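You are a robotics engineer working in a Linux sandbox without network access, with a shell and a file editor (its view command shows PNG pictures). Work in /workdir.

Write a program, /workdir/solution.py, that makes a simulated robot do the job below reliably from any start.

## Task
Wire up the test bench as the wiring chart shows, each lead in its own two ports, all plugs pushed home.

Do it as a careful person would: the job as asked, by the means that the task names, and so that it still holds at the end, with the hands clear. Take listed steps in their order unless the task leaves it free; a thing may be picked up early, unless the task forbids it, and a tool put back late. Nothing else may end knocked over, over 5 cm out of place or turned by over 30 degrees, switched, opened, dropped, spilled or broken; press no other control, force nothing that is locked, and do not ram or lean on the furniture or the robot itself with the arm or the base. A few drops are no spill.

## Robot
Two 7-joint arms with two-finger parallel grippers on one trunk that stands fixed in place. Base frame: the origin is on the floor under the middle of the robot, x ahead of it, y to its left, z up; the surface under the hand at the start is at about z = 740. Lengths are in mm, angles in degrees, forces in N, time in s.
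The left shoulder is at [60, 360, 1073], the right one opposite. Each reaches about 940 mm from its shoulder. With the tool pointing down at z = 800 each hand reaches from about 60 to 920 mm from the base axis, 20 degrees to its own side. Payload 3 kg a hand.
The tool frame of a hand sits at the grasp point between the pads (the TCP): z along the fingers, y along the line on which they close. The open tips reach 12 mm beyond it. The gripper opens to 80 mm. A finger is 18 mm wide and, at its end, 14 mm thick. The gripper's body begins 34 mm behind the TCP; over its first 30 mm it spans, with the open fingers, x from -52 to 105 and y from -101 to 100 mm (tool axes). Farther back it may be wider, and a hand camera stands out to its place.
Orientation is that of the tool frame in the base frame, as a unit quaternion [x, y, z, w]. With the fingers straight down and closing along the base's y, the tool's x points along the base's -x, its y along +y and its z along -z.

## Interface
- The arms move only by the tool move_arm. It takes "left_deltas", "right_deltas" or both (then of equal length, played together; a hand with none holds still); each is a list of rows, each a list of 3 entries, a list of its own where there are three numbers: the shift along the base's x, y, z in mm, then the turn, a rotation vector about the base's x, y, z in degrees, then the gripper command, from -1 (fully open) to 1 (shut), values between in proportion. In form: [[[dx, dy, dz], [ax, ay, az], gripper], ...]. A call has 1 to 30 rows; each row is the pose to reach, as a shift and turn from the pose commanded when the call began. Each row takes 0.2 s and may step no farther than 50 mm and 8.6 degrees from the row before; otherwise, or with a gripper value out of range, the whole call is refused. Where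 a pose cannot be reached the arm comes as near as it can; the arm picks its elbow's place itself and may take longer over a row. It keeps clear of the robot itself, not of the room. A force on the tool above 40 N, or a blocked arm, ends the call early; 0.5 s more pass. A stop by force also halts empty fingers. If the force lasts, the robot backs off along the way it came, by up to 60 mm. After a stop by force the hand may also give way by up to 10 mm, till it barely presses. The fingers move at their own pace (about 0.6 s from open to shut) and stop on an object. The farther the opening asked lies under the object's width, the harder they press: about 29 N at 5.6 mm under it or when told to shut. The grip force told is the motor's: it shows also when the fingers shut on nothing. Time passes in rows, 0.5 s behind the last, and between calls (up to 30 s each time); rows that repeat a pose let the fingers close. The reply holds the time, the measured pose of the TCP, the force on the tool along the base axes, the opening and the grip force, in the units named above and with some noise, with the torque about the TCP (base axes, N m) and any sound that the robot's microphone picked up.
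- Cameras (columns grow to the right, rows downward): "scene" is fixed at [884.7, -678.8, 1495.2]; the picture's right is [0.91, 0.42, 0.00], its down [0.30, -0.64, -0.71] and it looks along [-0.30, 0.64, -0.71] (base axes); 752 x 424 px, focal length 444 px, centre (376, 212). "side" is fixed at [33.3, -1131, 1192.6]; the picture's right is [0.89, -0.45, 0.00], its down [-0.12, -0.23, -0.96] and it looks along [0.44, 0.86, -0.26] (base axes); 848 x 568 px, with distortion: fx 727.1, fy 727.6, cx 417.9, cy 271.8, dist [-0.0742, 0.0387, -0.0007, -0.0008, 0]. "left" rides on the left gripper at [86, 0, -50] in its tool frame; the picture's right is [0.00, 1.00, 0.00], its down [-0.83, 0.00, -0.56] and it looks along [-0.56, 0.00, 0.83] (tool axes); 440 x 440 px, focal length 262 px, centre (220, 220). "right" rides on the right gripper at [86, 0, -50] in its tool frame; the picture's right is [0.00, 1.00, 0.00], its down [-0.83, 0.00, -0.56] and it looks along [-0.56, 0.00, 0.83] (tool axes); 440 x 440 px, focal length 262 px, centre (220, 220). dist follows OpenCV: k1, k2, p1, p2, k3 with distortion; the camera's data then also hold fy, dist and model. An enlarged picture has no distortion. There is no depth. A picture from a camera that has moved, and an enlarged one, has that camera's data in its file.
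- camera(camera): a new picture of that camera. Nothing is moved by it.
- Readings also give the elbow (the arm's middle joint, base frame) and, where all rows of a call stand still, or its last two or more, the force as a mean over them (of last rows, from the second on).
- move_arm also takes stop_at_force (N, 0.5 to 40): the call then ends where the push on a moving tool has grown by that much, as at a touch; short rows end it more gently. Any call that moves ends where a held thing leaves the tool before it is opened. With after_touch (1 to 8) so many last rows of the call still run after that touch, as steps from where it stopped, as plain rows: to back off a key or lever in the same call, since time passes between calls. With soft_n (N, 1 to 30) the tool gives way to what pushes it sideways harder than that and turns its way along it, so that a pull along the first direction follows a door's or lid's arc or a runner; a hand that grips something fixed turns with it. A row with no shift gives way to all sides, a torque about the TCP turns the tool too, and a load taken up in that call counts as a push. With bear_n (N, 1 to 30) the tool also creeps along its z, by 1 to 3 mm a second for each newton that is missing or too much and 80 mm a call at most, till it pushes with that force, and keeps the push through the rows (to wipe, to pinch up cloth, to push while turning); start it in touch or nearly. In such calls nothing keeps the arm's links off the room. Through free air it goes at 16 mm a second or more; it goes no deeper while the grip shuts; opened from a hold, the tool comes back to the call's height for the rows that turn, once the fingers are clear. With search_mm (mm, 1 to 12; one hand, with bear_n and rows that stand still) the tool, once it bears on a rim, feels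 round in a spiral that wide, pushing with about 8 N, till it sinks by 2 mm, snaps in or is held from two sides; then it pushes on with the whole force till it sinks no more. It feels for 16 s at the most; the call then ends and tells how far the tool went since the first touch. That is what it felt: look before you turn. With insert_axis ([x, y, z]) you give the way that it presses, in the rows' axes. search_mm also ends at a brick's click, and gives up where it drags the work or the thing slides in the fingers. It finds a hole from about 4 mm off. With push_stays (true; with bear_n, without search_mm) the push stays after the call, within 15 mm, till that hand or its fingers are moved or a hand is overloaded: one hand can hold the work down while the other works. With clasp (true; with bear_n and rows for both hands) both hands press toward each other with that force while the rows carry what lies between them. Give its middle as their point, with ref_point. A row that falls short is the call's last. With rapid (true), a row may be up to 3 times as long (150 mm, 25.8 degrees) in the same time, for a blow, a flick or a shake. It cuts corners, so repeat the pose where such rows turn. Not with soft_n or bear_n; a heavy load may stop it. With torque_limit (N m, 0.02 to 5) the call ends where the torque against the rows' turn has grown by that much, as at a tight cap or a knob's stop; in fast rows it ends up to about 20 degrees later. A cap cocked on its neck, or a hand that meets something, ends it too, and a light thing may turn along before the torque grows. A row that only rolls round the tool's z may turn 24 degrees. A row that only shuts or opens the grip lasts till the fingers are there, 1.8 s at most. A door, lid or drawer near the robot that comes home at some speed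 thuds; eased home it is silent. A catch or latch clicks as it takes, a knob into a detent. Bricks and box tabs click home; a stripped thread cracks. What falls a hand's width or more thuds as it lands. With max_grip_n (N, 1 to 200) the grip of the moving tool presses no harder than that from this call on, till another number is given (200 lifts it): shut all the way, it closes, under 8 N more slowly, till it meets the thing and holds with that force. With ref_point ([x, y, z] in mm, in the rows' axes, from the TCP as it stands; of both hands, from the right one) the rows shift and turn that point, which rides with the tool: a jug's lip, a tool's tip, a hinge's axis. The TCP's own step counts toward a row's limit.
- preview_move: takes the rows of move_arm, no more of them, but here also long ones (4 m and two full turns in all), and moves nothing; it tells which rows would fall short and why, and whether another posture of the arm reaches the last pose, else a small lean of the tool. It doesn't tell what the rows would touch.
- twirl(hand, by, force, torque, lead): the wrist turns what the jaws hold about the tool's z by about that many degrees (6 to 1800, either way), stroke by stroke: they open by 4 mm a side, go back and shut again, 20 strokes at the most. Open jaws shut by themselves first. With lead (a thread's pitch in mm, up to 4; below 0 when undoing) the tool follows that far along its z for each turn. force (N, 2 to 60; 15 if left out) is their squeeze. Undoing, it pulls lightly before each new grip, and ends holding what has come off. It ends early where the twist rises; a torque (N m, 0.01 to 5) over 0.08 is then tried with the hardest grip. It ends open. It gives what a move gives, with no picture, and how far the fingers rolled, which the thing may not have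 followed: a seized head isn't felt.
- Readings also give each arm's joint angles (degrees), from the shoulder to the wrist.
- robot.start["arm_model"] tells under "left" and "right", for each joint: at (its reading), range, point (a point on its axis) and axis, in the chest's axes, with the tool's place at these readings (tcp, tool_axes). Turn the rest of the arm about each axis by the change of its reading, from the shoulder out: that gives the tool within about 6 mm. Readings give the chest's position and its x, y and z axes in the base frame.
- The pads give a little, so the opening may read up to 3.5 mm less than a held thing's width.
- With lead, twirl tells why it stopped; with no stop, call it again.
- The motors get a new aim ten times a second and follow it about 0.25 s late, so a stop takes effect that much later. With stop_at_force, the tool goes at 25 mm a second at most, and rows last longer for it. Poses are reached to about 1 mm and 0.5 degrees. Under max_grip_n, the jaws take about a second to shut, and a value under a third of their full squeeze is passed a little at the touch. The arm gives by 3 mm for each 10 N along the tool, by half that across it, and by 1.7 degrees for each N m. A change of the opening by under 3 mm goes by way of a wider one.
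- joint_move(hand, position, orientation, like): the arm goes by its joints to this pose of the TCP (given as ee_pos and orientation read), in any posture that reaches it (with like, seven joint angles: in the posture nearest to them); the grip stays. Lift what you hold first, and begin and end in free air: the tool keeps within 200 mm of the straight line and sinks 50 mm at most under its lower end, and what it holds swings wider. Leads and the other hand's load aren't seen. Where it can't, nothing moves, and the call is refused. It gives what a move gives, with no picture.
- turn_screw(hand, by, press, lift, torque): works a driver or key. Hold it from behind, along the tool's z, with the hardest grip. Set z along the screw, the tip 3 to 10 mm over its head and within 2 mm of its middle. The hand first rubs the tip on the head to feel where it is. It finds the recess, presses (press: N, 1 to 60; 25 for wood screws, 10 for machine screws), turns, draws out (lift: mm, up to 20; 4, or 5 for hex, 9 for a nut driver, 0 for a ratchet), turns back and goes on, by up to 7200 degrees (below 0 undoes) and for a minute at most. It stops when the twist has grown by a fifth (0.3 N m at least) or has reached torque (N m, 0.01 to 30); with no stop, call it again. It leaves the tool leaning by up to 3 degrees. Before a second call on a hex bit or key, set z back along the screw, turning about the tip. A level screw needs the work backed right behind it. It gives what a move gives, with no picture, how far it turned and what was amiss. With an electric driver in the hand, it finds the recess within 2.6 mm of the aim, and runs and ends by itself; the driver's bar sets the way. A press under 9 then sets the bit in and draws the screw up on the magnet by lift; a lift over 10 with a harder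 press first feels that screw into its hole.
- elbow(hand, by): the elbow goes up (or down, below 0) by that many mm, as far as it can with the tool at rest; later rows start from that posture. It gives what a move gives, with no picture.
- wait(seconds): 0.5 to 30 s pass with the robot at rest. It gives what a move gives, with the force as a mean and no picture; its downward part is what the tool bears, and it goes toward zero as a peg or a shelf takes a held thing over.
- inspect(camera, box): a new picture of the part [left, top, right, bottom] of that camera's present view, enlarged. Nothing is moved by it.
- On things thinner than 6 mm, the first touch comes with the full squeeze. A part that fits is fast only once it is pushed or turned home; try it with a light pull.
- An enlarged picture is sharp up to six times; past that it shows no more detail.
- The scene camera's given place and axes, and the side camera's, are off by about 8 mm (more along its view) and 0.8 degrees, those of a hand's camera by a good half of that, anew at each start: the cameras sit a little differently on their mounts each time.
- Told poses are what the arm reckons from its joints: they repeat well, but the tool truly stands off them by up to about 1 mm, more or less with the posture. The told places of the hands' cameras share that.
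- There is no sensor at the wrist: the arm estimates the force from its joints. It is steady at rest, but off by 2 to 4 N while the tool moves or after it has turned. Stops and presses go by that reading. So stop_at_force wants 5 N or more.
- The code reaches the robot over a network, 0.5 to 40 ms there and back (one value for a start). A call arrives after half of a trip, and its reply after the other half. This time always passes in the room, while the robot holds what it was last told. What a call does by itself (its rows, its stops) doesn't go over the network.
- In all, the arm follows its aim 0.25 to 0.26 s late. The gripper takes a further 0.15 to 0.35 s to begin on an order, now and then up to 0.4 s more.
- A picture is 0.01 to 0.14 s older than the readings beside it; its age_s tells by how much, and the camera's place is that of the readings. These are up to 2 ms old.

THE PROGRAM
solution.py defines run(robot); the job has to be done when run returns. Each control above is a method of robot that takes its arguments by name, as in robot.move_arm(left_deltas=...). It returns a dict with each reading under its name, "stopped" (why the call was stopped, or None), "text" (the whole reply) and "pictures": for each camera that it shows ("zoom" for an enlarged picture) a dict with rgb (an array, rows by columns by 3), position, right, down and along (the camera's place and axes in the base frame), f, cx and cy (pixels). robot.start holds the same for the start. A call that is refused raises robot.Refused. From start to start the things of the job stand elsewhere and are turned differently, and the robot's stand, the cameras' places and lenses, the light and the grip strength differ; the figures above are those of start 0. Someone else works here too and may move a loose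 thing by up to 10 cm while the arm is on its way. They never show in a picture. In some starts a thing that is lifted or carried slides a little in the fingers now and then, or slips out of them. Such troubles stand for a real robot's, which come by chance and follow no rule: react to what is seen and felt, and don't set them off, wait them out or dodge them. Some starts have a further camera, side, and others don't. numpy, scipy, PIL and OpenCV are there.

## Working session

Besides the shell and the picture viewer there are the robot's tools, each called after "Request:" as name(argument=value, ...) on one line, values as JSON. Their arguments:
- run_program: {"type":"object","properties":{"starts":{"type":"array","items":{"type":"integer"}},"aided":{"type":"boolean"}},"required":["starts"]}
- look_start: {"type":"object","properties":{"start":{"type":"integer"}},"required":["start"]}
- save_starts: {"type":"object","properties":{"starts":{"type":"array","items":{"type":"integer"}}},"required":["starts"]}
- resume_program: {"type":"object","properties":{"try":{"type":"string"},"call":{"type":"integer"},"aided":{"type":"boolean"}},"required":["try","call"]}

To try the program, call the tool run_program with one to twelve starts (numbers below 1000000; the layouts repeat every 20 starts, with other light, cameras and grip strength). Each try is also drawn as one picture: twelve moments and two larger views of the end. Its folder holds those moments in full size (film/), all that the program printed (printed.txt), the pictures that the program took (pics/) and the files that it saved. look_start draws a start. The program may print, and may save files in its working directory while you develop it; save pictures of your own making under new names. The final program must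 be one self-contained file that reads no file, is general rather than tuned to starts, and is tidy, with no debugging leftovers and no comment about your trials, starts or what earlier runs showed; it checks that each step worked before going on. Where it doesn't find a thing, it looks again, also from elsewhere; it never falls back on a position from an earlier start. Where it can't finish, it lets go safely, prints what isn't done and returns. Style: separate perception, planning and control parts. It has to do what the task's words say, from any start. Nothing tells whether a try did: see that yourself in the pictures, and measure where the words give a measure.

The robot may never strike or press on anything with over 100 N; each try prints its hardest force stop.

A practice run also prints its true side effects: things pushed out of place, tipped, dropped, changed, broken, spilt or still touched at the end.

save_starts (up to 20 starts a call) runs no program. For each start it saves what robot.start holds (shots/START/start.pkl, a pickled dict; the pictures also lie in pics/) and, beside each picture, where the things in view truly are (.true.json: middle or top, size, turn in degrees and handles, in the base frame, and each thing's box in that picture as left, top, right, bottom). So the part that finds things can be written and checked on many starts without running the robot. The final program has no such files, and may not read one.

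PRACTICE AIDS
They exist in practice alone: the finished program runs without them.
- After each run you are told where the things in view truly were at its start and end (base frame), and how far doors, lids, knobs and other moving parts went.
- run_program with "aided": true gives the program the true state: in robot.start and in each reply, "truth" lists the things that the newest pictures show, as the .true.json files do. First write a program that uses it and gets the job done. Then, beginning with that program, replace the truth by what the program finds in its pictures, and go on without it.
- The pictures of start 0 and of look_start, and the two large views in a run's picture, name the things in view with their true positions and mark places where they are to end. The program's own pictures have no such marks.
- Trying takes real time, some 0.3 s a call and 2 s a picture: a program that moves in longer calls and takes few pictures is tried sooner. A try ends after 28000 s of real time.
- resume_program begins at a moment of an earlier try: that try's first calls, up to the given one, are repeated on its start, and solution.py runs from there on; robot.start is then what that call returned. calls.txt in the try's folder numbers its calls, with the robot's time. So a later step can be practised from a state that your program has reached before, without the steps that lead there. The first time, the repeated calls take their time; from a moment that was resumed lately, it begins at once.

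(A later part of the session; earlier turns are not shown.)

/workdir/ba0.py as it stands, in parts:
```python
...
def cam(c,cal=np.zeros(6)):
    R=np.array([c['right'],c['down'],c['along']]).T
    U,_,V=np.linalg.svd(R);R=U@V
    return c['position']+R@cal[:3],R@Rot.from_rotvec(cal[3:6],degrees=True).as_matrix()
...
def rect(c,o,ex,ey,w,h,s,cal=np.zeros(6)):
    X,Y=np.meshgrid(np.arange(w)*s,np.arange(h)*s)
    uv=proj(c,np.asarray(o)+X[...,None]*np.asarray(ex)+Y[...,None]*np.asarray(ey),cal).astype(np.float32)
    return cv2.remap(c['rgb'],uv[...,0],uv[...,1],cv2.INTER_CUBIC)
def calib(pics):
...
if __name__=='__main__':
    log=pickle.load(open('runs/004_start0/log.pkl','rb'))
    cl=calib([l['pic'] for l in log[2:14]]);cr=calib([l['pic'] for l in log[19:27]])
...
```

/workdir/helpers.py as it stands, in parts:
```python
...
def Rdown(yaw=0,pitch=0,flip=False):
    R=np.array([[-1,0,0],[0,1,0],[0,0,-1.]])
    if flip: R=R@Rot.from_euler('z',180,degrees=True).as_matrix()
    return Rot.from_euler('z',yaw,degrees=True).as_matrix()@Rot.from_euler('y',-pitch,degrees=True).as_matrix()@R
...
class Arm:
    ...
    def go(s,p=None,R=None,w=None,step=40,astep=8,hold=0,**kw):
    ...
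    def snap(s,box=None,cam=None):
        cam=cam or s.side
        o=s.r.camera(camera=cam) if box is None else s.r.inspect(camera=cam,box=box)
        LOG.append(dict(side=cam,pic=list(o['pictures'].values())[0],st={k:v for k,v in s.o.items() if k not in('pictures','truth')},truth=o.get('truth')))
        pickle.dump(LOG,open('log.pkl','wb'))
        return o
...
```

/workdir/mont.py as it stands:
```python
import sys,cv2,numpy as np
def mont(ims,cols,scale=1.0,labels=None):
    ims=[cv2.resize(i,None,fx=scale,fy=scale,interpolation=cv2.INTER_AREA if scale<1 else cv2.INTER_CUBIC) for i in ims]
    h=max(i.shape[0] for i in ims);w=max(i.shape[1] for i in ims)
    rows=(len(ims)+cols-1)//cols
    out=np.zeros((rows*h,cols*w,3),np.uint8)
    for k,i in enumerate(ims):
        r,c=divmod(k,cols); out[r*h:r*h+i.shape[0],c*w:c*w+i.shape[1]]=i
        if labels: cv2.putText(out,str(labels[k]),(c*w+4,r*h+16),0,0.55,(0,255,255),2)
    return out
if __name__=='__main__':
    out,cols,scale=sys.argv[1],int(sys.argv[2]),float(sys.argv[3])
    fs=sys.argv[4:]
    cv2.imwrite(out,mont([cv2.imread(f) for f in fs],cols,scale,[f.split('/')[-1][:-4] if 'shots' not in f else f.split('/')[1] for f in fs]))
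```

```bash
cd /workdir; cut -c1-250 runs/008_start0/printed.txt | head -40
```

```text
jm t 6.0 [560.  280.  949.4] F [-5.7 -5.5  0.8] T [0.74, -0.32, 0.24] w 80.0 0.1 []
[-18.4, 2.2, 17.6, 141.8, -98.6, 0.2, -82.8]
{'stopped': None, 'text': 'every row is in reach', 'every row is in reach': '', 'truth': [{'name': 'black lead', 'centre': [535.0, 288.0, 743.0], 'corners': [[634.0, 292.0, 745.0], [618.0, 342.0, 745.0], [464.0, 295.0, 742.0], [479.0, 239.0, 742.0]],
BAD 0
jm t 8.0 [ 5.997e+02 -2.000e-01  8.803e+02] F [-5.2 -5.   0.5] T [0.63, -0.03, 0.4] w 80.0 0.0 []
[25.8, 27.2, 8.9, 116.3, -98.9, 26.6, -57.9]
[ 707.  -91.  657. -187.   25.] ['left hand would fall short: row 7, 8, 9 (row 7: joint 7 at its end (1 is at the shoulder); short by 0.0 mm and 37.0 degrees; anoth', 'left hand would fall short: row 7, 8, 9 (row 7: joint 7 at its end (1 is at the sh
[751. -31. 615.  16.  35.] ['left hand would fall short: row 7, 8, 9 (row 7: joint 7 at its end (1 is at the shoulder); short by 1.0 mm and 37.0 degrees; anoth', 'left hand would fall short: row 7, 8, 9 (row 7: joint 7 at its end (1 is at the shoulde
[ 736. -140.  583. -230.   18.] ['left hand would fall short: row 1, 7, 8, 9 (row 1: the arm would meet the other arm; short by 6.0 mm and 0.0 degrees; another post', 'left hand would fall short: row 1, 7, 8, 9 (row 1: the arm would meet the other ar
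[633.  15. 520.  -4.  -6.] ['ok', 'ok']
[ 610. -118.  481.  -43.    9.] ['left hand would fall short: row 7, 8, 9 (row 7: joint 7 at its end (1 is at the shoulder); short by 1.0 mm and 28.0 degrees; anoth', 'left hand would fall short: row 7, 8, 9 (row 7: joint 7 at its end (1 is at the sh
[666.  39. 499. 125.  12.] ['ok', 'ok']
[715. -70. 653.  25.   2.] ['left hand would fall short: row 7, 8, 9 (row 7: joint 7 at its end (1 is at the shoulder); short by 0.0 mm and 37.0 degrees; anoth', 'left hand would fall short: row 7, 8, 9 (row 7: joint 7 at its end (1 is at the shoulde
[655. -53. 498. 100. -11.] ['left hand would fall short: row 7, 8, 9 (row 7: joint 7 at its end (1 is at the shoulder); short by 1.0 mm and 26.0 degrees; anoth', 'left hand would fall short: row 7, 8, 9 (row 7: joint 7 at its end (1 is at the shoulde
[696. -82. 577. -91.  -9.] ['left hand would fall short: row 7, 8, 9 (row 7: joint 7 at its end (1 is at the shoulder); short by 0.0 mm and 35.0 degrees; anoth', 'left hand would fall short: row 7, 8, 9 (row 7: joint 7 at its end (1 is at the shoulde
[ 747.  -99.  625. -176.   27.] ['left hand would fall short: row 7, 8, 9 (row 7: joint 7 at its end (1 is at the shoulder); short by 1.0 mm and 43.0 degrees; anoth', 'left hand would fall short: row 7, 8, 9 (row 7: joint 7 at its end (1 is at the sh
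[ 731.  -97.  576. -181.  -13.] ['left hand would fall short: row 7, 8, 9 (row 7: joint 7 at its end (1 is at the shoulder); short by 0.0 mm and 42.0 degrees; anoth', 'left hand would fall short: row 7, 8, 9 (row 7: joint 7 at its end (1 is at the sh
[629. -59. 485. -97. -36.] ['left hand would fall short: row 7, 8, 9 (row 7: joint 7 at its end (1 is at the shoulder); short by 0.0 mm and 25.0 degrees; anoth', 'left hand would fall short: row 7, 8, 9 (row 7: joint 7 at its end (1 is at the shoulde
[ 670. -104.  613.  -48.  -16.] ['left hand would fall short: row 7, 8, 9 (row 7: joint 7 at its end (1 is at the shoulder); short by 0.0 mm and 34.0 degrees; anoth', 'left hand would fall short: row 7, 8, 9 (row 7: joint 7 at its end (1 is at the sh
[ 713. -104.  550. -106.  -32.] ['left hand would fall short: row 7, 8, 9 (row 7: joint 7 at its end (1 is at the shoulder); short by 0.0 mm and 39.0 degrees; anoth', 'left hand would fall short: row 7, 8, 9 (row 7: joint 7 at its end (1 is at the sh
[706.  27. 606. 185.  -0.] ['left hand would fall short: row 7 (row 7: joint 7 at its end (1 is at the shoulder); short by 0.0 mm and 17.0 degrees; another pos', 'left hand would fall short: row 7 (row 7: joint 7 at its end (1 is at the shoulder); sh
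[673. -28. 504. 128.  -3.] ['left hand would fall short: row 7, 8, 9 (row 7: joint 7 at its end (1 is at the shoulder); short by 1.0 mm and 25.0 degrees; anoth', 'left hand would fall short: row 7, 8, 9 (row 7: joint 7 at its end (1 is at the shoulde
[726. -50. 615.  62.  -7.] ['left hand would fall short: row 7, 8, 9 (row 7: joint 7 at its end (1 is at the shoulder); short by 2.0 mm and 35.0 degrees; anoth', 'left hand would fall short: row 7, 8, 9 (row 7: joint 7 at its end (1 is at the shoulde
[723. -12. 561. -81.  18.] ['left hand would fall short: row 7, 8, 9 (row 7: joint 7 at its end (1 is at the shoulder); short by 2.0 mm and 29.0 degrees; anoth', 'left hand would fall short: row 7, 8, 9 (row 7: joint 7 at its end (1 is at the shoulde
[753.  34. 707. 167.  38.] ['left hand would fall short: row 7, 8, 9 (row 7: joint 7 at its end (1 is at the shoulder); short by 0.0 mm and 30.0 degrees; anoth', 'left hand would fall short: row 7, 8 (row 7: joint 7 at its end (1 is at the shoulder);
[ 758. -113.  592.   27.   26.] ['left hand would fall short: row 7, 8, 9 (row 7: joint 7 at its end (1 is at the shoulder); short by 0.0 mm and 48.0 degrees; anoth', 'left hand would fall short: row 7, 8, 9 (row 7: joint 7 at its end (1 is at the sh
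BAD 18
jm t 14.2 [559.9 279.6 949.9] F [ 7.2  4.  -1.5] T [-0.58, 0.42, 0.02] w 80.0 0.1 []
[59.2, 9.5, -38.0, 132.6, 128.9, -10.0, 71.7]
{'stopped': None, 'text': 'left hand would fall short: row 1, 2, 3 (row 1: joint 5, 6 at its end (1 is at the shoulder); short by 40.0 mm and 4.0 degrees; another posture of the arm reaches the last pose)', 'left hand would fall short': 'row 1, 2, 3 
[707. 254. 657.  59.  25.] left hand would fall short: row 1, 2, 3 (row 1: joint 5, 6 at its end (1 is at the shoulder); short by 40.0 mm and 4.0 degrees; another posture of the arm reaches the last pose)
[736. 201. 583.  10.  18.] left hand would fall short: row 1 (row 1: joint 5, 6 at its end (1 is at the shoulder); short by 13.0 mm and 1.0 degrees; another posture of the arm reaches the last pose)
[747. 245. 625.  69.  27.] left hand would fall short: row 1, 2, 3 (row 1: joint 5, 6 at its end (1 is at the shoulder); short by 22.0 mm and 3.0 degrees; another posture of the arm reaches the last pose)
[703. 206. 568.  10.  21.] left hand would fall short: row 1, 2, 3 (row 1: joint 5, 6 at its end (1 is at the shoulder); short by 18.0 mm and 1.0 degrees; another posture of the arm reaches the last pose)
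BAD 4
jm t 20.3 [6.002e+02 3.000e-01 8.801e+02] F [-4.4 -4.6  0.5] T [0.58, 0.1, 0.1] w 80.0 0.1 []
[89.8, 47.4, -49.6, 124.8, 28.5, -7.3, -149.6]
[ 707.  -91.  657. -187.   25.] ['ok', 'ok']
[751. -31. 615.  16.  35.] ['ok', 'ok']
[ 736. -140.  583. -230.   18.] ['left hand would fall short: row 1 (row 1: the arm would meet the other arm; short by 6.0 mm and 0.0 degrees; another posture of th', 'left hand would fall short: row 1 (row 1: the arm would meet the other arm; short 
```

```bash
cd /workdir; cat > g5.py <<'E'
from ba0 import *
import ba0
from mont import mont
for run in ('006','007'):
  log=pickle.load(open(f'runs/{run}_start0/log.pkl','rb'))
  for l in log[::2]:
    sd=l['side']
    if sd=='side': continue
    st=l['st'];R=Rot.from_quat(st[sd+'_orientation']).as_matrix();p,Rc=cam(l['pic'])
    Rm=np.array([[0,1,0],[-.8269,0,-.5623],[-.5623,0,.8269]]).T
    Rt=Rc@Rm.T
    print(sd,(p-st[sd+'_ee_pos']-Rt@[86,0,-50]).round(2),Rot.from_matrix(R.T@Rt).as_rotvec(degrees=True).round(2))
for i in range(6):
  st=pickle.load(open(f'shots/{i}/start.pkl','rb'))
  for sd in('left','right'):
    R=Rot.from_quat(st[sd+'_orientation']).as_matrix();p,Rc=cam(st['pictures'][sd]);Rt=Rc@Rm.T
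    print(i,sd,(p-st[sd+'_ee_pos']-Rt@[86,0,-50]).round(2),Rot.from_matrix(R.T@Rt).as_rotvec(degrees=True).round(2),(np.array(st['arm_model'][sd]['tcp'])+st['chest position']-st[sd+'_ee_pos']).round(2))
E
python3 g5.py
```

```text
left [-0.5   1.16 -0.17] [-0.05 -0.03  0.03]
left [-0.35  0.92 -0.2 ] [-0.06  0.05 -0.03]
left [-0.76  1.19 -0.42] [-0.06  0.06  0.02]
left [-0.67  1.36 -0.11] [-0.04  0.02 -0.04]
left [-0.28  1.18 -0.15] [-0.1  -0.03  0.07]
right [-0.55  0.05 -0.37] [-0.12  0.02  0.04]
right [-0.39  0.02 -0.4 ] [ 0.01 -0.02  0.05]
right [-0.27 -0.01  0.17] [-0.05 -0.05  0.11]
right [-0.27  0.23  0.08] [-0.08 -0.02  0.02]
right [-0.45 -0.02 -0.16] [-0.07 -0.08  0.02]
left [-0.46  1.33  0.09] [-0.03 -0.06  0.14]
left [-0.87  1.58 -0.6 ] [0.06 0.1  0.11]
left [-0.3   1.01 -0.32] [0.02 0.05 0.11]
left [-0.7   1.46 -0.4 ] [ 0.02 -0.06  0.14]
left [-0.66  0.99 -0.27] [-0.   -0.03  0.05]
left [-0.92  1.4  -0.34] [-0.02 -0.    0.08]
right [-0.4   0.13 -0.23] [ 0.12 -0.07  0.09]
right [-0.59 -0.38 -0.65] [ 0.05 -0.09  0.1 ]
0 left [-0.52  0.97 -0.16] [-0.11  0.02  0.01] [-0.1  0.   0.2]
0 right [-0.08  0.3   0.03] [-0.07 -0.02  0.04] [0.3 0.3 0.1]
1 left [-1.25 -0.14 -0.08] [0.03 0.06 0.08] [-0.1  0.1  0.1]
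1 right [-0.17 -0.12  0.08] [0.05 0.08 0.05] [0. 0. 0.]
2 left [-1.07  0.24 -0.05] [-0.   -0.03  0.04] [-0.2  0.2 -0. ]
2 right [-0.33 -0.42  0.13] [-0.02 -0.08  0.07] [-0.3 -0.1  0.1]
3 left [ 0.17  0.89 -0.34] [-0.1   0.03 -0.07] [-0.3  0.  -0.2]
3 right [-0.22  0.27  0.07] [-0.13  0.02 -0.04] [-0.1 -0.1 -0.2]
4 left [-0.04 -0.96 -0.07] [-0.02  0.04  0.  ] [ 0.1 -0.1  0.1]
4 right [-0.21 -0.52 -0.38] [-0.01  0.01  0.08] [ 0.2 -0.2 -0.2]
5 left [-0.83  0.25 -0.05] [0.07 0.04 0.01] [0.  0.3 0.1]
5 right [-0.35 -0.08  0.12] [0.09 0.05 0.06] [ 0.1  0.1 -0. ]
```

```bash
cd /workdir; cat > g6.py <<'E'
from ba0 import *
from mont import mont
Rm=np.array([[0,1,0],[-.8269,0,-.5623],[-.5623,0,.8269]]).T
log=pickle.load(open('runs/004_start0/log.pkl','rb'))
for l in log[2:]:
    l['pic']['position']=l['pic']['position']-({'left':[-.5,1.15,-.2],'right':[-.4,.05,-.15]}[l['side']])
cl=calib([l['pic'] for l in log[2:14]]);cr=calib([l['pic'] for l in log[19:27]])
def grid(im,s,o,step=2):
    im=(255*(im[...,::-1]/255.)**.6).astype(np.uint8).copy();h,w=im.shape[:2];ov=im.copy()
    for v in range(-100,100,step):
        t=int(round((v-o[0])/s))
        if 0<t<w: cv2.line(ov,(t,0),(t,h),(0,0,255),1);(v%10==0) and cv2.putText(im,str(v),(t-10,12),0,.4,(255,0,255))
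        t=int(round((v-o[1])/s))
        if 0<t<h: cv2.line(ov,(0,t),(w,t),(0,0,255),1);(v%10==0) and cv2.putText(im,str(v),(2,t+4),0,.4,(255,0,255))
    return cv2.addWeighted(im,.85,ov,.15,0)
ims=[]
for k,cal in ((16,cl),(17,cl),(29,cr),(30,cr)):
    c=log[k]['pic'];p,Rc=cam(c);Rt=Rc@Rm.T;t=p-Rt@[86,0,-50];print(log[k]['w'])
    ims.append(grid(rect(c,t+Rt@[9,-40,-30],Rt[:,1],Rt[:,2],800,460,.1,cal),.1,(-40,-30)))
cv2.imwrite('v/a.png',mont(ims,2))
E
python3 g6.py
```

```text
8 630 0.5384249529762519 [-1.13 -1.48 -1.92  0.   -0.56 -0.3 ]
3 527 0.36171707433915906 [-0.86 -0.98 -2.31  0.06 -0.64 -0.29]
1.5 455 0.23999881402236212 [-0.5  -0.93 -2.23  0.1  -0.72 -0.27]
sd [0.16 0.39 0.32 0.05 0.04 0.02]
8 684 0.46219138510165003 [ 1.72  3.14 -2.93 -0.53  0.19 -0.22]
3 580 0.33309537664588945 [ 1.88  2.9  -3.16 -0.61  0.13 -0.24]
1.5 497 0.26871955044767626 [ 1.88  2.96 -3.16 -0.62  0.12 -0.25]
sd [0.14 0.29 0.26 0.04 0.03 0.01]
40.1
12.0
40.1
12.0
```

View /workdir/v/a.png

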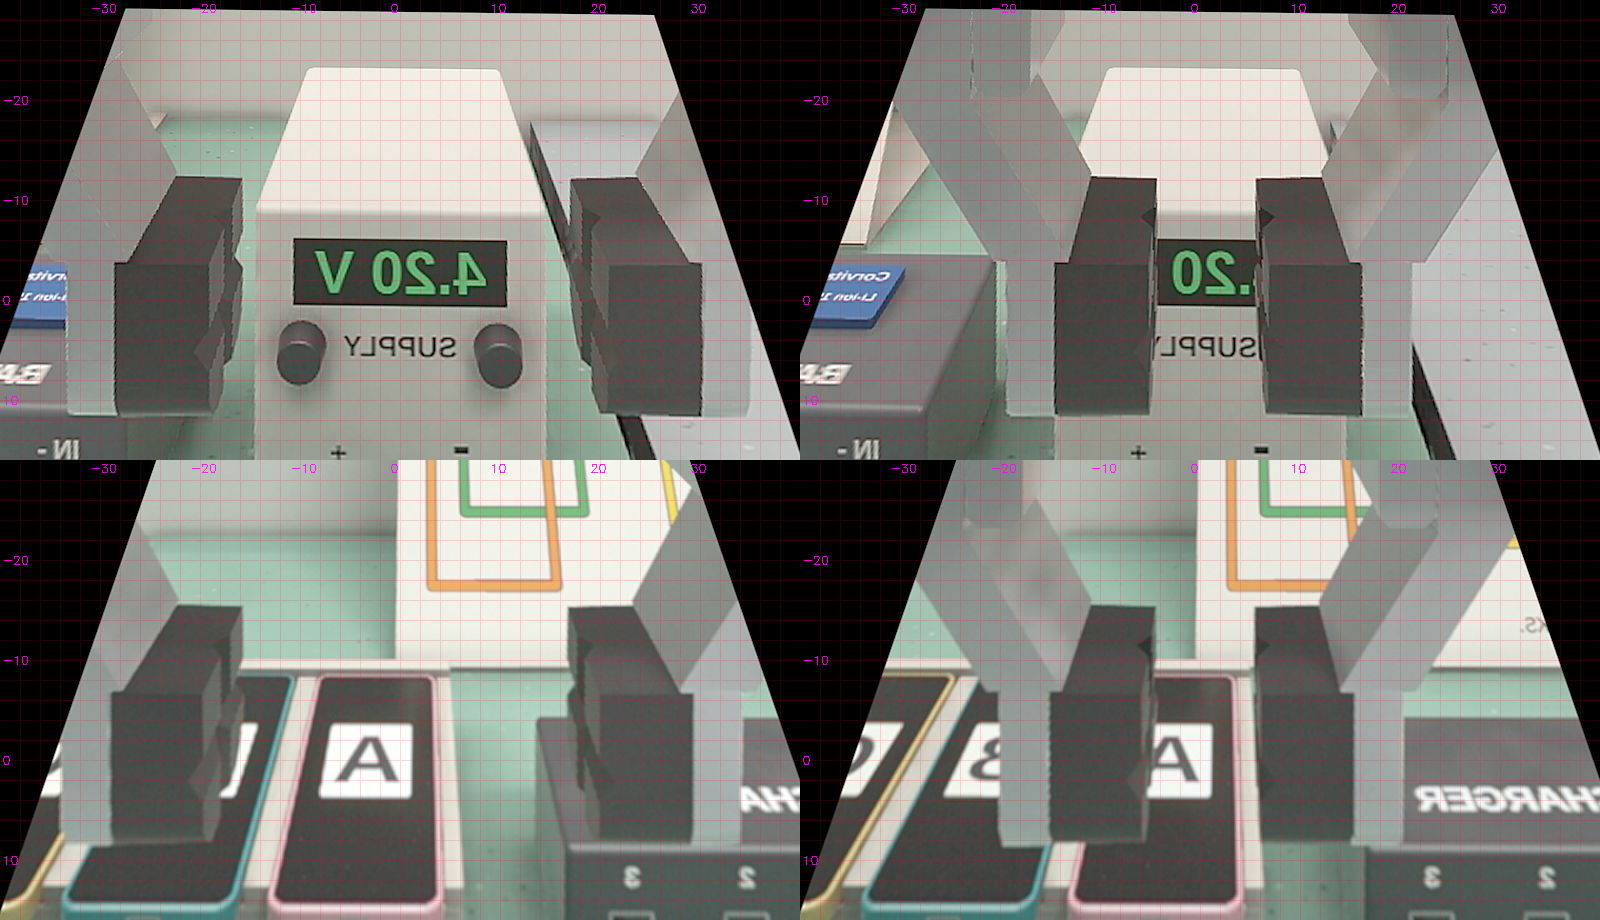

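```bash
cd /workdir; cat helpers.py > solution.py; cat >> solution.py <<'E'
def run(robot):
    L=Arm(robot,'left');Rr=Arm(robot,'right')
    Rr.go([480,-400,1010]);
    L.go([486,270,1000],Rdown(0,8));L.snap()
    L.go([486,50,1000],Rdown(0,8));L.snap()
    L.go([560,20,1130],Rdown(0,27));L.snap();L.snap([90,90,350,350])
    L.go([430,250,1000],Rdown(0,0))
    L.go([430,250,840],Rdown(0,-15),w=40,hold=4);L.snap([110,220,330,440])
    L.go(w=16,hold=4);L.snap([140,260,300,420])
    L.go([450,400,1000],Rdown(),w=80)
    Rr.go([486,-380,1000],Rdown(0,8));Rr.snap()
    Rr.go([486,-160,1000],Rdown(0,8));Rr.snap()
    Rr.go([430,-250,840],Rdown(0,-15),w=40,hold=4);Rr.snap([110,220,330,440])
    Rr.go(w=16,hold=4);Rr.snap([140,260,300,420])
    Rr.go([450,-400,1000],Rdown(),w=80)
E
```

```text
(no output)
```

Request:
run_program(starts=[0,1,2,3,4,5,6,7,8,9], aided=true)

```text
start 0: the program ran to its end; ended at 24 s after 23 calls; force stops 0; side effects: none; picture: runs/009_start0/film.png
truly, at the start (base frame, mm): black lead middle [535.0, 288.0, 743.0]; black plug middle [640.0, 349.0, 745.0], turned -72.0 degrees; black plug middle [656.0, 299.0, 745.0], turned -72.0 degrees; red lead middle [540.0, 157.0, 743.0]; red plug middle [660.0, 175.0, 745.0], turned -93.0 degrees; red plug middle [657.0, 124.0, 745.0], turned -93.0 degrees; blue lead middle [492.0, 3.0, 743.0]; blue plug middle [594.0, 55.0, 745.0], turned -69.0 degrees; blue plug middle [618.0, 10.0, 745.0], turned -81.0 degrees; yellow lead middle [513.0, -115.0, 744.0]; yellow plug middle [622.0, -60.0, 745.0], turned -65.0 degrees; yellow plug middle [632.0, -107.0, 745.0], turned -81.0 degrees; white lead middle [540.0, -204.0, 743.0]; white plug middle [645.0, -172.0, 744.0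], turned -95.0 degrees; white plug middle [665.0, -228.0, 743.0], turned -87.0 degrees; green lead middle [496.0, -209.0, 742.0]
truly, at the end (base frame, mm): black lead middle [535.0, 288.0, 743.0]; black plug middle [640.0, 349.0, 745.0], turned -72.0 degrees; black plug middle [656.0, 299.0, 745.0], turned -72.0 degrees; red lead middle [540.0, 157.0, 743.0]; red plug middle [660.0, 175.0, 745.0], turned -93.0 degrees; red plug middle [657.0, 124.0, 745.0], turned -93.0 degrees; blue lead middle [492.0, 3.0, 743.0]; blue plug middle [594.0, 55.0, 745.0], turned -69.0 degrees; blue plug middle [618.0, 10.0, 745.0], turned -81.0 degrees; yellow lead middle [513.0, -115.0, 744.0]; yellow plug middle [622.0, -60.0, 745.0], turned -65.0 degrees; yellow plug middle [632.0, -107.0, 745.0], turned -81.0 degrees; white lead middle [540.0, -204.0, 743.0]; white plug middle [645.0, -172.0, 744.0], turned -95.0 degrees; white plug middle [665.0, -228.0, 743.0], turned -87.0 degrees; green lead middle [496.0, -209.0, 742.0]

start 1: the program ran to its end; ended at 23 s after 23 calls; force stops 0; side effects: none; picture: runs/009_start1/film.png
truly, at the start (base frame, mm): black lead middle [587.0, 185.0, 743.0]; black plug middle [688.0, 236.0, 745.0], turned -62.0 degrees; black plug middle [712.0, 190.0, 745.0], turned -62.0 degrees; red lead middle [522.0, 107.0, 743.0]; red plug middle [641.0, 129.0, 745.0], turned -92.0 degrees; red plug middle [640.0, 77.0, 745.0], turned -92.0 degrees; blue lead middle [577.0, -42.0, 743.0]; blue plug middle [689.0, 4.0, 745.0], turned -80.0 degrees; blue plug middle [698.0, -47.0, 745.0], turned -80.0 degrees; yellow lead middle [582.0, -174.0, 746.0]; yellow plug middle [682.0, -106.0, 745.0], turned -67.0 degrees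; yellow plug middle [702.0, -154.0, 745.0], turned -67.0 degrees; white lead middle [502.0, -253.0, 743.0]; white plug middle [612.0, -214.0, 744.0], turned -86.0 degrees; white plug middle [620.0, -264.0, 744.0], turned -82.0 degrees; green lead middle [618.0, -243.0, 742.0]
truly, at the end (base frame, mm): black lead middle [587.0, 185.0, 743.0]; black plug middle [688.0, 236.0, 745.0], turned -62.0 degrees; black plug middle [712.0, 190.0, 745.0], turned -62.0 degrees; red lead middle [522.0, 107.0, 743.0]; red plug middle [641.0, 129.0, 745.0], turned -92.0 degrees; red plug middle [640.0, 77.0, 745.0], turned -92.0 degrees; blue lead middle [577.0, -42.0, 743.0]; blue plug middle [689.0, 4.0, 745.0], turned -80.0 degrees; blue plug middle [698.0, -47.0, 745.0], turned -80.0 degrees; yellow lead middle [582.0, -174.0, 746.0]; yellow plug middle [682.0, -106.0, 745.0], turned -67.0 degrees; yellow plug middle [702.0, -154.0, 745.0], turned -67.0 degrees; white lead middle [502.0, -253.0, 743.0]; white plug middle [612.0, -214.0, 744.0], turned -86.0 degrees; white plug middle [620.0, -264.0, 744.0], turned -82.0 degrees; green lead middle [618.0, -243.0, 742.0]

start 2: the program ran to its end; ended at 26 s after 23 calls; force stops 0; side effects: none; picture: runs/009_start2/film.png
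truly, at the start (base frame, mm): black lead middle [401.0, 240.0, 743.0]; black plug middle [504.0, 302.0, 745.0], turned -71.0 degrees; black plug middle [521.0, 253.0, 745.0], turned -71.0 degrees; red lead middle [464.0, 111.0, 743.0]; red plug middle [574.0, 162.0, 745.0], turned -77.0 degrees; red plug middle [586.0, 112.0, 745.0], turned -77.0 degrees; blue lead middle [445.0, 19.0, 743.0]; blue plug middle [554.0, 70.0, 745.0], turned -77.0 degrees; blue plug middle [565.0, 20.0, 745.0], turned -78.0 degrees; yellow lead middle [360.0, -96.0, 744.0]; yellow plug middle [472.0, -49.0, 745.0], turned -78.0 degrees; yellow plug middle [481.0, -99.0, 745.0], turned -80.0 degrees; white lead middle [452.0, -60.0, 743.0]; white plug middle [567.0, -34.0, 744.0], turned -89.0 degrees; white plug middle [568.0, -86.0, 743.0], turned -91.0 degrees; green lead middle [444.0, -338.0, 742.0]
truly, at the end (base frame, mm): black lead middle [401.0, 240.0, 743.0]; black plug middle [504.0, 302.0, 745.0], turned -71.0 degrees; black plug middle [521.0, 253.0, 745.0], turned -71.0 degrees; red lead middle [464.0, 111.0, 743.0]; red plug middle [574.0, 162.0, 745.0], turned -77.0 degrees; red plug middle [586.0, 112.0, 745.0], turned -77.0 degrees; blue lead middle [445.0, 19.0, 743.0]; blue plug middle [554.0, 70.0, 745.0], turned -77.0 degrees; blue plug middle [565.0, 20.0, 745.0], turned -78.0 degrees; yellow lead middle [360.0, -96.0, 744.0]; yellow plug middle [472.0, -49.0, 745.0], turned -78.0 degrees; yellow plug middle [481.0, -99.0, 745.0], turned -80.0 degrees; white lead middle [452.0, -60.0, 743.0]; white plug middle [567.0, -34.0, 744.0], turned -89.0 degrees; white plug middle [568.0, -86.0, 743.0], turned -91.0 degrees; green lead middle [444.0, -338.0,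 742.0]

start 3: the program ran to its end; ended at 24 s after 23 calls; force stops 0; side effects: none; picture: runs/009_start3/film.png
truly, at the start (base frame, mm): black lead middle [502.0, 455.0, 743.0]; black plug middle [614.0, 502.0, 745.0], turned -79.0 degrees; black plug middle [623.0, 451.0, 745.0], turned -79.0 degrees; red lead middle [568.0, 302.0, 743.0]; red plug middle [684.0, 336.0, 745.0], turned -86.0 degrees; red plug middle [688.0, 284.0, 745.0], turned -86.0 degrees; blue lead middle [523.0, 175.0, 743.0]; blue plug middle [638.0, 207.0, 745.0], turned -87.0 degrees; blue plug middle [644.0, 156.0, 746.0], turned -90.0 degrees; yellow lead middle [534.0, 144.0, 743.0]; yellow plug middle [659.0, 114.0, 745.0], turned -110.0 degrees; yellow plug middle [622.0, 71.0, 745.0], turned -117.0 degrees; white lead middle [520.0, -15.0, 742.0]; white plug middle [637.0, 1.0, 744.0], turned -95.0 degrees; white plug middle [633.0, -51.0, 743.0], turned -95.0 degrees; green lead middle [459.0, -186.0, 743.0]
truly, at the end (base frame, mm): black lead middle [502.0, 455.0, 743.0]; black plug middle [614.0, 502.0, 745.0], turned -79.0 degrees; black plug middle [623.0, 451.0, 745.0], turned -79.0 degrees; red lead middle [568.0, 302.0, 743.0]; red plug middle [684.0, 336.0, 745.0], turned -86.0 degrees; red plug middle [688.0, 284.0, 745.0], turned -86.0 degrees; blue lead middle [523.0, 175.0, 743.0]; blue plug middle [638.0, 207.0, 745.0], turned -87.0 degrees; blue plug middle [644.0, 156.0, 746.0], turned -90.0 degrees; yellow lead middle [534.0, 144.0, 743.0]; yellow plug middle [659.0, 114.0, 745.0], turned -110.0 degrees; yellow plug middle [622.0, 71.0, 745.0], turned -117.0 degrees; white lead middle [520.0, -15.0, 742.0]; white plug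 middle [637.0, 1.0, 744.0], turned -95.0 degrees; white plug middle [633.0, -51.0, 743.0], turned -95.0 degrees; green lead middle [459.0, -186.0, 743.0]

start 4: the program ran to its end; ended at 23 s after 23 calls; force stops 0; side effects: none; picture: runs/009_start4/film.png
truly, at the start (base frame, mm): black lead middle [532.0, 412.0, 743.0]; black plug middle [651.0, 437.0, 745.0], turned -90.0 degrees; black plug middle [650.0, 385.0, 745.0], turned -90.0 degrees; red lead middle [592.0, 225.0, 743.0]; red plug middle [702.0, 274.0, 745.0], turned -77.0 degrees; red plug middle [714.0, 224.0, 745.0], turned -77.0 degrees; blue lead middle [607.0, 141.0, 743.0]; blue plug middle [719.0, 184.0, 745.0], turned -79.0 degrees; blue plug middle [729.0, 135.0, 745.0], turned -93.0 degrees; yellow lead middle [569.0, 31.0, 743.0]; yellow plug middle [669.0, 88.0, 745.0], turned -71.0 degrees; yellow plug middle [694.0, 43.0, 745.0], turned -81.0 degrees; white lead middle [590.0, -102.0, 742.0]; white plug middle [707.0, -88.0, 744.0], turned -96.0 degrees; white plug middle [702.0, -140.0, 743.0], turned -96.0 degrees; green lead middle [587.0, -273.0, 742.0]
truly, at the end (base frame, mm): black lead middle [532.0, 412.0, 743.0]; black plug middle [651.0, 437.0, 745.0], turned -90.0 degrees; black plug middle [650.0, 385.0, 745.0], turned -90.0 degrees; red lead middle [592.0, 225.0, 743.0]; red plug middle [702.0, 274.0, 745.0], turned -77.0 degrees; red plug middle [714.0, 224.0, 745.0], turned -77.0 degrees; blue lead middle [607.0, 141.0, 743.0]; blue plug middle [719.0, 184.0, 745.0], turned -79.0 degrees; blue plug middle [729.0, 135.0, 745.0], turned -93.0 degrees; yellow lead middle [569.0, 31.0, 743.0]; yellow plug middle [669.0, 88.0,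 745.0], turned -71.0 degrees; yellow plug middle [694.0, 43.0, 745.0], turned -81.0 degrees; white lead middle [590.0, -102.0, 742.0]; white plug middle [707.0, -88.0, 744.0], turned -96.0 degrees; white plug middle [702.0, -140.0, 743.0], turned -96.0 degrees; green lead middle [587.0, -273.0, 742.0]

start 5: the program ran to its end; ended at 24 s after 23 calls; force stops 0; side effects: none; picture: runs/009_start5/film.png
truly, at the start (base frame, mm): black lead middle [469.0, 226.0, 744.0]; black plug middle [566.0, 294.0, 745.0], turned -70.0 degrees; black plug middle [592.0, 247.0, 746.0], turned -69.0 degrees; red lead middle [502.0, 211.0, 744.0]; red plug middle [629.0, 191.0, 745.0], turned -108.0 degrees; red plug middle [600.0, 155.0, 745.0], turned -107.0 degrees; blue lead middle [522.0, 107.0, 743.0]; blue plug middle [643.0, 95.0, 745.0], turned -109.0 degrees; blue plug middle [626.0, 46.0, 745.0], turned -111.0 degrees; yellow lead middle [500.0, -95.0, 744.0]; yellow plug middle [604.0, -29.0, 745.0], turned -69.0 degrees; yellow plug middle [619.0, -81.0, 745.0], turned -68.0 degrees; white lead middle [556.0, -145.0, 742.0]; white plug middle [671.0, -118.0, 744.0], turned -89.0 degrees; white plug middle [672.0, -170.0, 743.0], turned -89.0 degrees; green lead middle [525.0, -334.0, 742.0]
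truly, at the end (base frame, mm): black lead middle [469.0, 226.0, 744.0]; black plug middle [566.0, 294.0, 745.0], turned -70.0 degrees; black plug middle [592.0, 247.0, 746.0], turned -69.0 degrees; red lead middle [502.0, 211.0, 744.0]; red plug middle [629.0, 191.0, 745.0], turned -108.0 degrees; red plug middle [600.0, 155.0, 745.0], turned -107.0 degrees; blue lead middle [522.0, 107.0, 743.0]; blue plug middle [643.0, 95.0, 745.0], turned -109.0 degrees; blue plug middle [626.0, 46.0, 745.0], turned -111.0 degrees; yellow lead middle [500.0, -95.0, 744.0]; yellow plug middle [604.0, -29.0, 745.0], turned -69.0 degrees; yellow plug middle [619.0, -81.0, 745.0], turned -68.0 degrees; white lead middle [556.0, -145.0, 742.0]; white plug middle [671.0, -118.0, 744.0], turned -89.0 degrees; white plug middle [672.0, -170.0, 743.0], turned -89.0 degrees; green lead middle [525.0, -334.0, 742.0]

start 6: the program ran to its end; ended at 22 s after 23 calls; force stops 0; side effects: none; picture: runs/009_start6/film.png
truly, at the start (base frame, mm): black lead middle [467.0, 342.0, 743.0]; black plug middle [587.0, 361.0, 745.0], turned -93.0 degrees; black plug middle [584.0, 309.0, 745.0], turned -93.0 degrees; red lead middle [525.0, 238.0, 743.0]; red plug middle [643.0, 264.0, 745.0], turned -90.0 degrees; red plug middle [643.0, 212.0, 745.0], turned -90.0 degrees; blue lead middle [490.0, 74.0, 743.0]; blue plug middle [603.0, 102.0, 745.0], turned -80.0 degrees; blue plug middle [612.0, 51.0, 745.0], turned -80.0 degrees; yellow lead middle [411.0, 1.0, 743.0]; yellow plug middle [530.0, 23.0, 745.0], turned -92.0 degrees; yellow plug middle [529.0, -28.0, 745.0], turned -92.0 degrees; white lead middle [381.0, -113.0, 742.0]; white plug middle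 [499.0, -101.0, 744.0], turned -97.0 degrees; white plug middle [493.0, -153.0, 743.0], turned -97.0 degrees; green lead middle [546.0, -225.0, 742.0]
truly, at the end (base frame, mm): black lead middle [467.0, 342.0, 743.0]; black plug middle [587.0, 361.0, 745.0], turned -93.0 degrees; black plug middle [584.0, 309.0, 745.0], turned -93.0 degrees; red lead middle [525.0, 238.0, 743.0]; red plug middle [643.0, 264.0, 745.0], turned -90.0 degrees; red plug middle [643.0, 212.0, 745.0], turned -90.0 degrees; blue lead middle [490.0, 74.0, 743.0]; blue plug middle [603.0, 102.0, 745.0], turned -80.0 degrees; blue plug middle [612.0, 51.0, 745.0], turned -80.0 degrees; yellow lead middle [411.0, 1.0, 743.0]; yellow plug middle [530.0, 23.0, 745.0], turned -92.0 degrees; yellow plug middle [529.0, -28.0, 745.0], turned -92.0 degrees; white lead middle [381.0, -113.0, 742.0]; white plug middle [499.0, -101.0, 744.0], turned -97.0 degrees; white plug middle [493.0, -153.0, 743.0], turned -97.0 degrees; green lead middle [546.0, -225.0, 742.0]

start 7: the program ran to its end; ended at 23 s after 23 calls; force stops 0; side effects: none; picture: runs/009_start7/film.png
truly, at the start (base frame, mm): black lead middle [590.0, 327.0, 743.0]; black plug middle [689.0, 367.0, 745.0], turned -59.0 degrees; black plug middle [715.0, 323.0, 745.0], turned -59.0 degrees; red lead middle [540.0, 253.0, 743.0]; red plug middle [661.0, 269.0, 745.0], turned -95.0 degrees; red plug middle [656.0, 217.0, 745.0], turned -95.0 degrees; blue lead middle [548.0, 126.0, 743.0]; blue plug middle [663.0, 165.0, 745.0], turned -84.0 degrees; blue plug middle [669.0, 113.0, 745.0], turned -84.0 degrees; yellow lead middle [498.0, 59.0, 744.0]; yellow plug middle [620.0, 52.0, 745.0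], turned -105.0 degrees; yellow plug middle [605.0, 3.0, 745.0], turned -106.0 degrees; white lead middle [603.0, -31.0, 742.0]; white plug middle [681.0, 60.0, 744.0], turned -94.0 degrees; white plug middle [680.0, 8.0, 743.0], turned -94.0 degrees; green lead middle [581.0, -197.0, 742.0]
truly, at the end (base frame, mm): black lead middle [590.0, 327.0, 743.0]; black plug middle [689.0, 367.0, 745.0], turned -59.0 degrees; black plug middle [715.0, 323.0, 745.0], turned -59.0 degrees; red lead middle [540.0, 253.0, 743.0]; red plug middle [661.0, 269.0, 745.0], turned -95.0 degrees; red plug middle [656.0, 217.0, 745.0], turned -95.0 degrees; blue lead middle [548.0, 126.0, 743.0]; blue plug middle [663.0, 165.0, 745.0], turned -84.0 degrees; blue plug middle [669.0, 113.0, 745.0], turned -84.0 degrees; yellow lead middle [498.0, 59.0, 744.0]; yellow plug middle [620.0, 52.0, 745.0], turned -105.0 degrees; yellow plug middle [605.0, 3.0, 745.0], turned -106.0 degrees; white lead middle [603.0, -31.0, 742.0]; white plug middle [681.0, 60.0, 744.0], turned -94.0 degrees; white plug middle [680.0, 8.0, 743.0], turned -94.0 degrees; green lead middle [581.0, -197.0, 742.0]

start 8: the program ran to its end; ended at 23 s after 23 calls; force stops 0; side effects: none; picture: runs/009_start8/film.png
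truly, at the start (base frame, mm): black lead middle [470.0, 449.0, 744.0]; black plug middle [602.0, 456.0, 745.0], turned -94.0 degrees; black plug middle [572.0, 403.0, 745.0], turned -99.0 degrees; red lead middle [478.0, 363.0, 743.0]; red plug middle [599.0, 365.0, 745.0], turned -101.0 degrees; red plug middle [589.0, 315.0, 745.0], turned -103.0 degrees; blue lead middle [524.0, 137.0, 743.0]; blue plug middle [629.0, 197.0, 745.0], turned -73.0 degrees; blue plug middle [645.0, 148.0, 745.0], turned -73.0 degrees; yellow lead middle [488.0, 56.0, 743.0]; yellow plug middle [575.0, 133.0, 745.0], turned -53.0 degrees; yellow plug middle [606.0, 92.0, 745.0], turned -53.0 degrees; white lead middle [388.0, -50.0, 742.0]; white plug middle [499.0, -11.0, 744.0], turned -84.0 degrees; white plug middle [506.0, -63.0, 743.0], turned -84.0 degrees; green lead middle [541.0, -224.0, 743.0]
truly, at the end (base frame, mm): black lead middle [470.0, 449.0, 744.0]; black plug middle [602.0, 456.0, 745.0], turned -94.0 degrees; black plug middle [572.0, 403.0, 745.0], turned -99.0 degrees; red lead middle [478.0, 363.0, 743.0]; red plug middle [599.0, 365.0, 745.0], turned -101.0 degrees; red plug middle [589.0, 315.0, 745.0], turned -103.0 degrees; blue lead middle [524.0, 137.0, 743.0]; blue plug middle [629.0, 197.0, 745.0], turned -73.0 degrees; blue plug middle [645.0, 148.0, 745.0], turned -73.0 degrees; yellow lead middle [488.0, 56.0, 743.0]; yellow plug middle [575.0, 133.0, 745.0], turned -53.0 degrees; yellow plug middle [606.0, 92.0, 745.0], turned -53.0 degrees; white lead middle [388.0, -50.0, 742.0]; white plug middle [499.0, -11.0, 744.0], turned -84.0 degrees; white plug middle [506.0, -63.0, 743.0], turned -84.0 degrees; green lead middle [541.0, -224.0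, 743.0]

start 9: the program ran to its end; ended at 26 s after 23 calls; force stops 0; side effects: none; picture: runs/009_start9/film.png
truly, at the start (base frame, mm): black lead middle [421.0, 306.0, 743.0]; black plug middle [541.0, 294.0, 745.0], turned -108.0 degrees; black plug middle [525.0, 244.0, 745.0], turned -108.0 degrees; red lead middle [436.0, 176.0, 743.0]; red plug middle [557.0, 176.0, 745.0], turned -103.0 degrees; red plug middle [546.0, 125.0, 745.0], turned -103.0 degrees; blue lead middle [414.0, -10.0, 743.0]; blue plug middle [525.0, 39.0, 745.0], turned -78.0 degrees; blue plug middle [535.0, -12.0, 745.0], turned -78.0 degrees; yellow lead middle [385.0, -95.0, 743.0]; yellow plug middle [517.0, -72.0, 745.0], turned -87.0 degrees; yellow plug middle [488.0, -111.0, 745.0], turned -82.0 degrees; white lead middle [473.0, -187.0, 742.0]; white plug middle [593.0, -189.0, 744.0], turned -101.0 degrees; white plug middle [579.0, -238.0, 743.0], turned -104.0 degrees; green lead middle [393.0, -283.0, 742.0]
truly, at the end (base frame, mm): black lead middle [421.0, 306.0, 743.0]; black plug middle [541.0, 294.0, 745.0], turned -108.0 degrees; black plug middle [525.0, 244.0, 745.0], turned -108.0 degrees; red lead middle [436.0, 176.0, 743.0]; red plug middle [557.0, 176.0, 745.0], turned -103.0 degrees; red plug middle [546.0, 125.0, 745.0], turned -103.0 degrees; blue lead middle [414.0, -10.0, 743.0]; blue plug middle [525.0, 39.0, 745.0], turned -78.0 degrees; blue plug middle [535.0, -12.0, 745.0], turned -78.0 degrees; yellow lead middle [385.0, -95.0, 743.0]; yellow plug middle [517.0, -72.0, 745.0], turned -87.0 degrees; yellow plug middle [488.0, -111.0, 745.0], turned -82.0 degrees; white lead middle [473.0, -187.0, 742.0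]; white plug middle [593.0, -189.0, 744.0], turned -101.0 degrees; white plug middle [579.0, -238.0, 743.0], turned -104.0 degrees; green lead middle [393.0, -283.0, 742.0]
```

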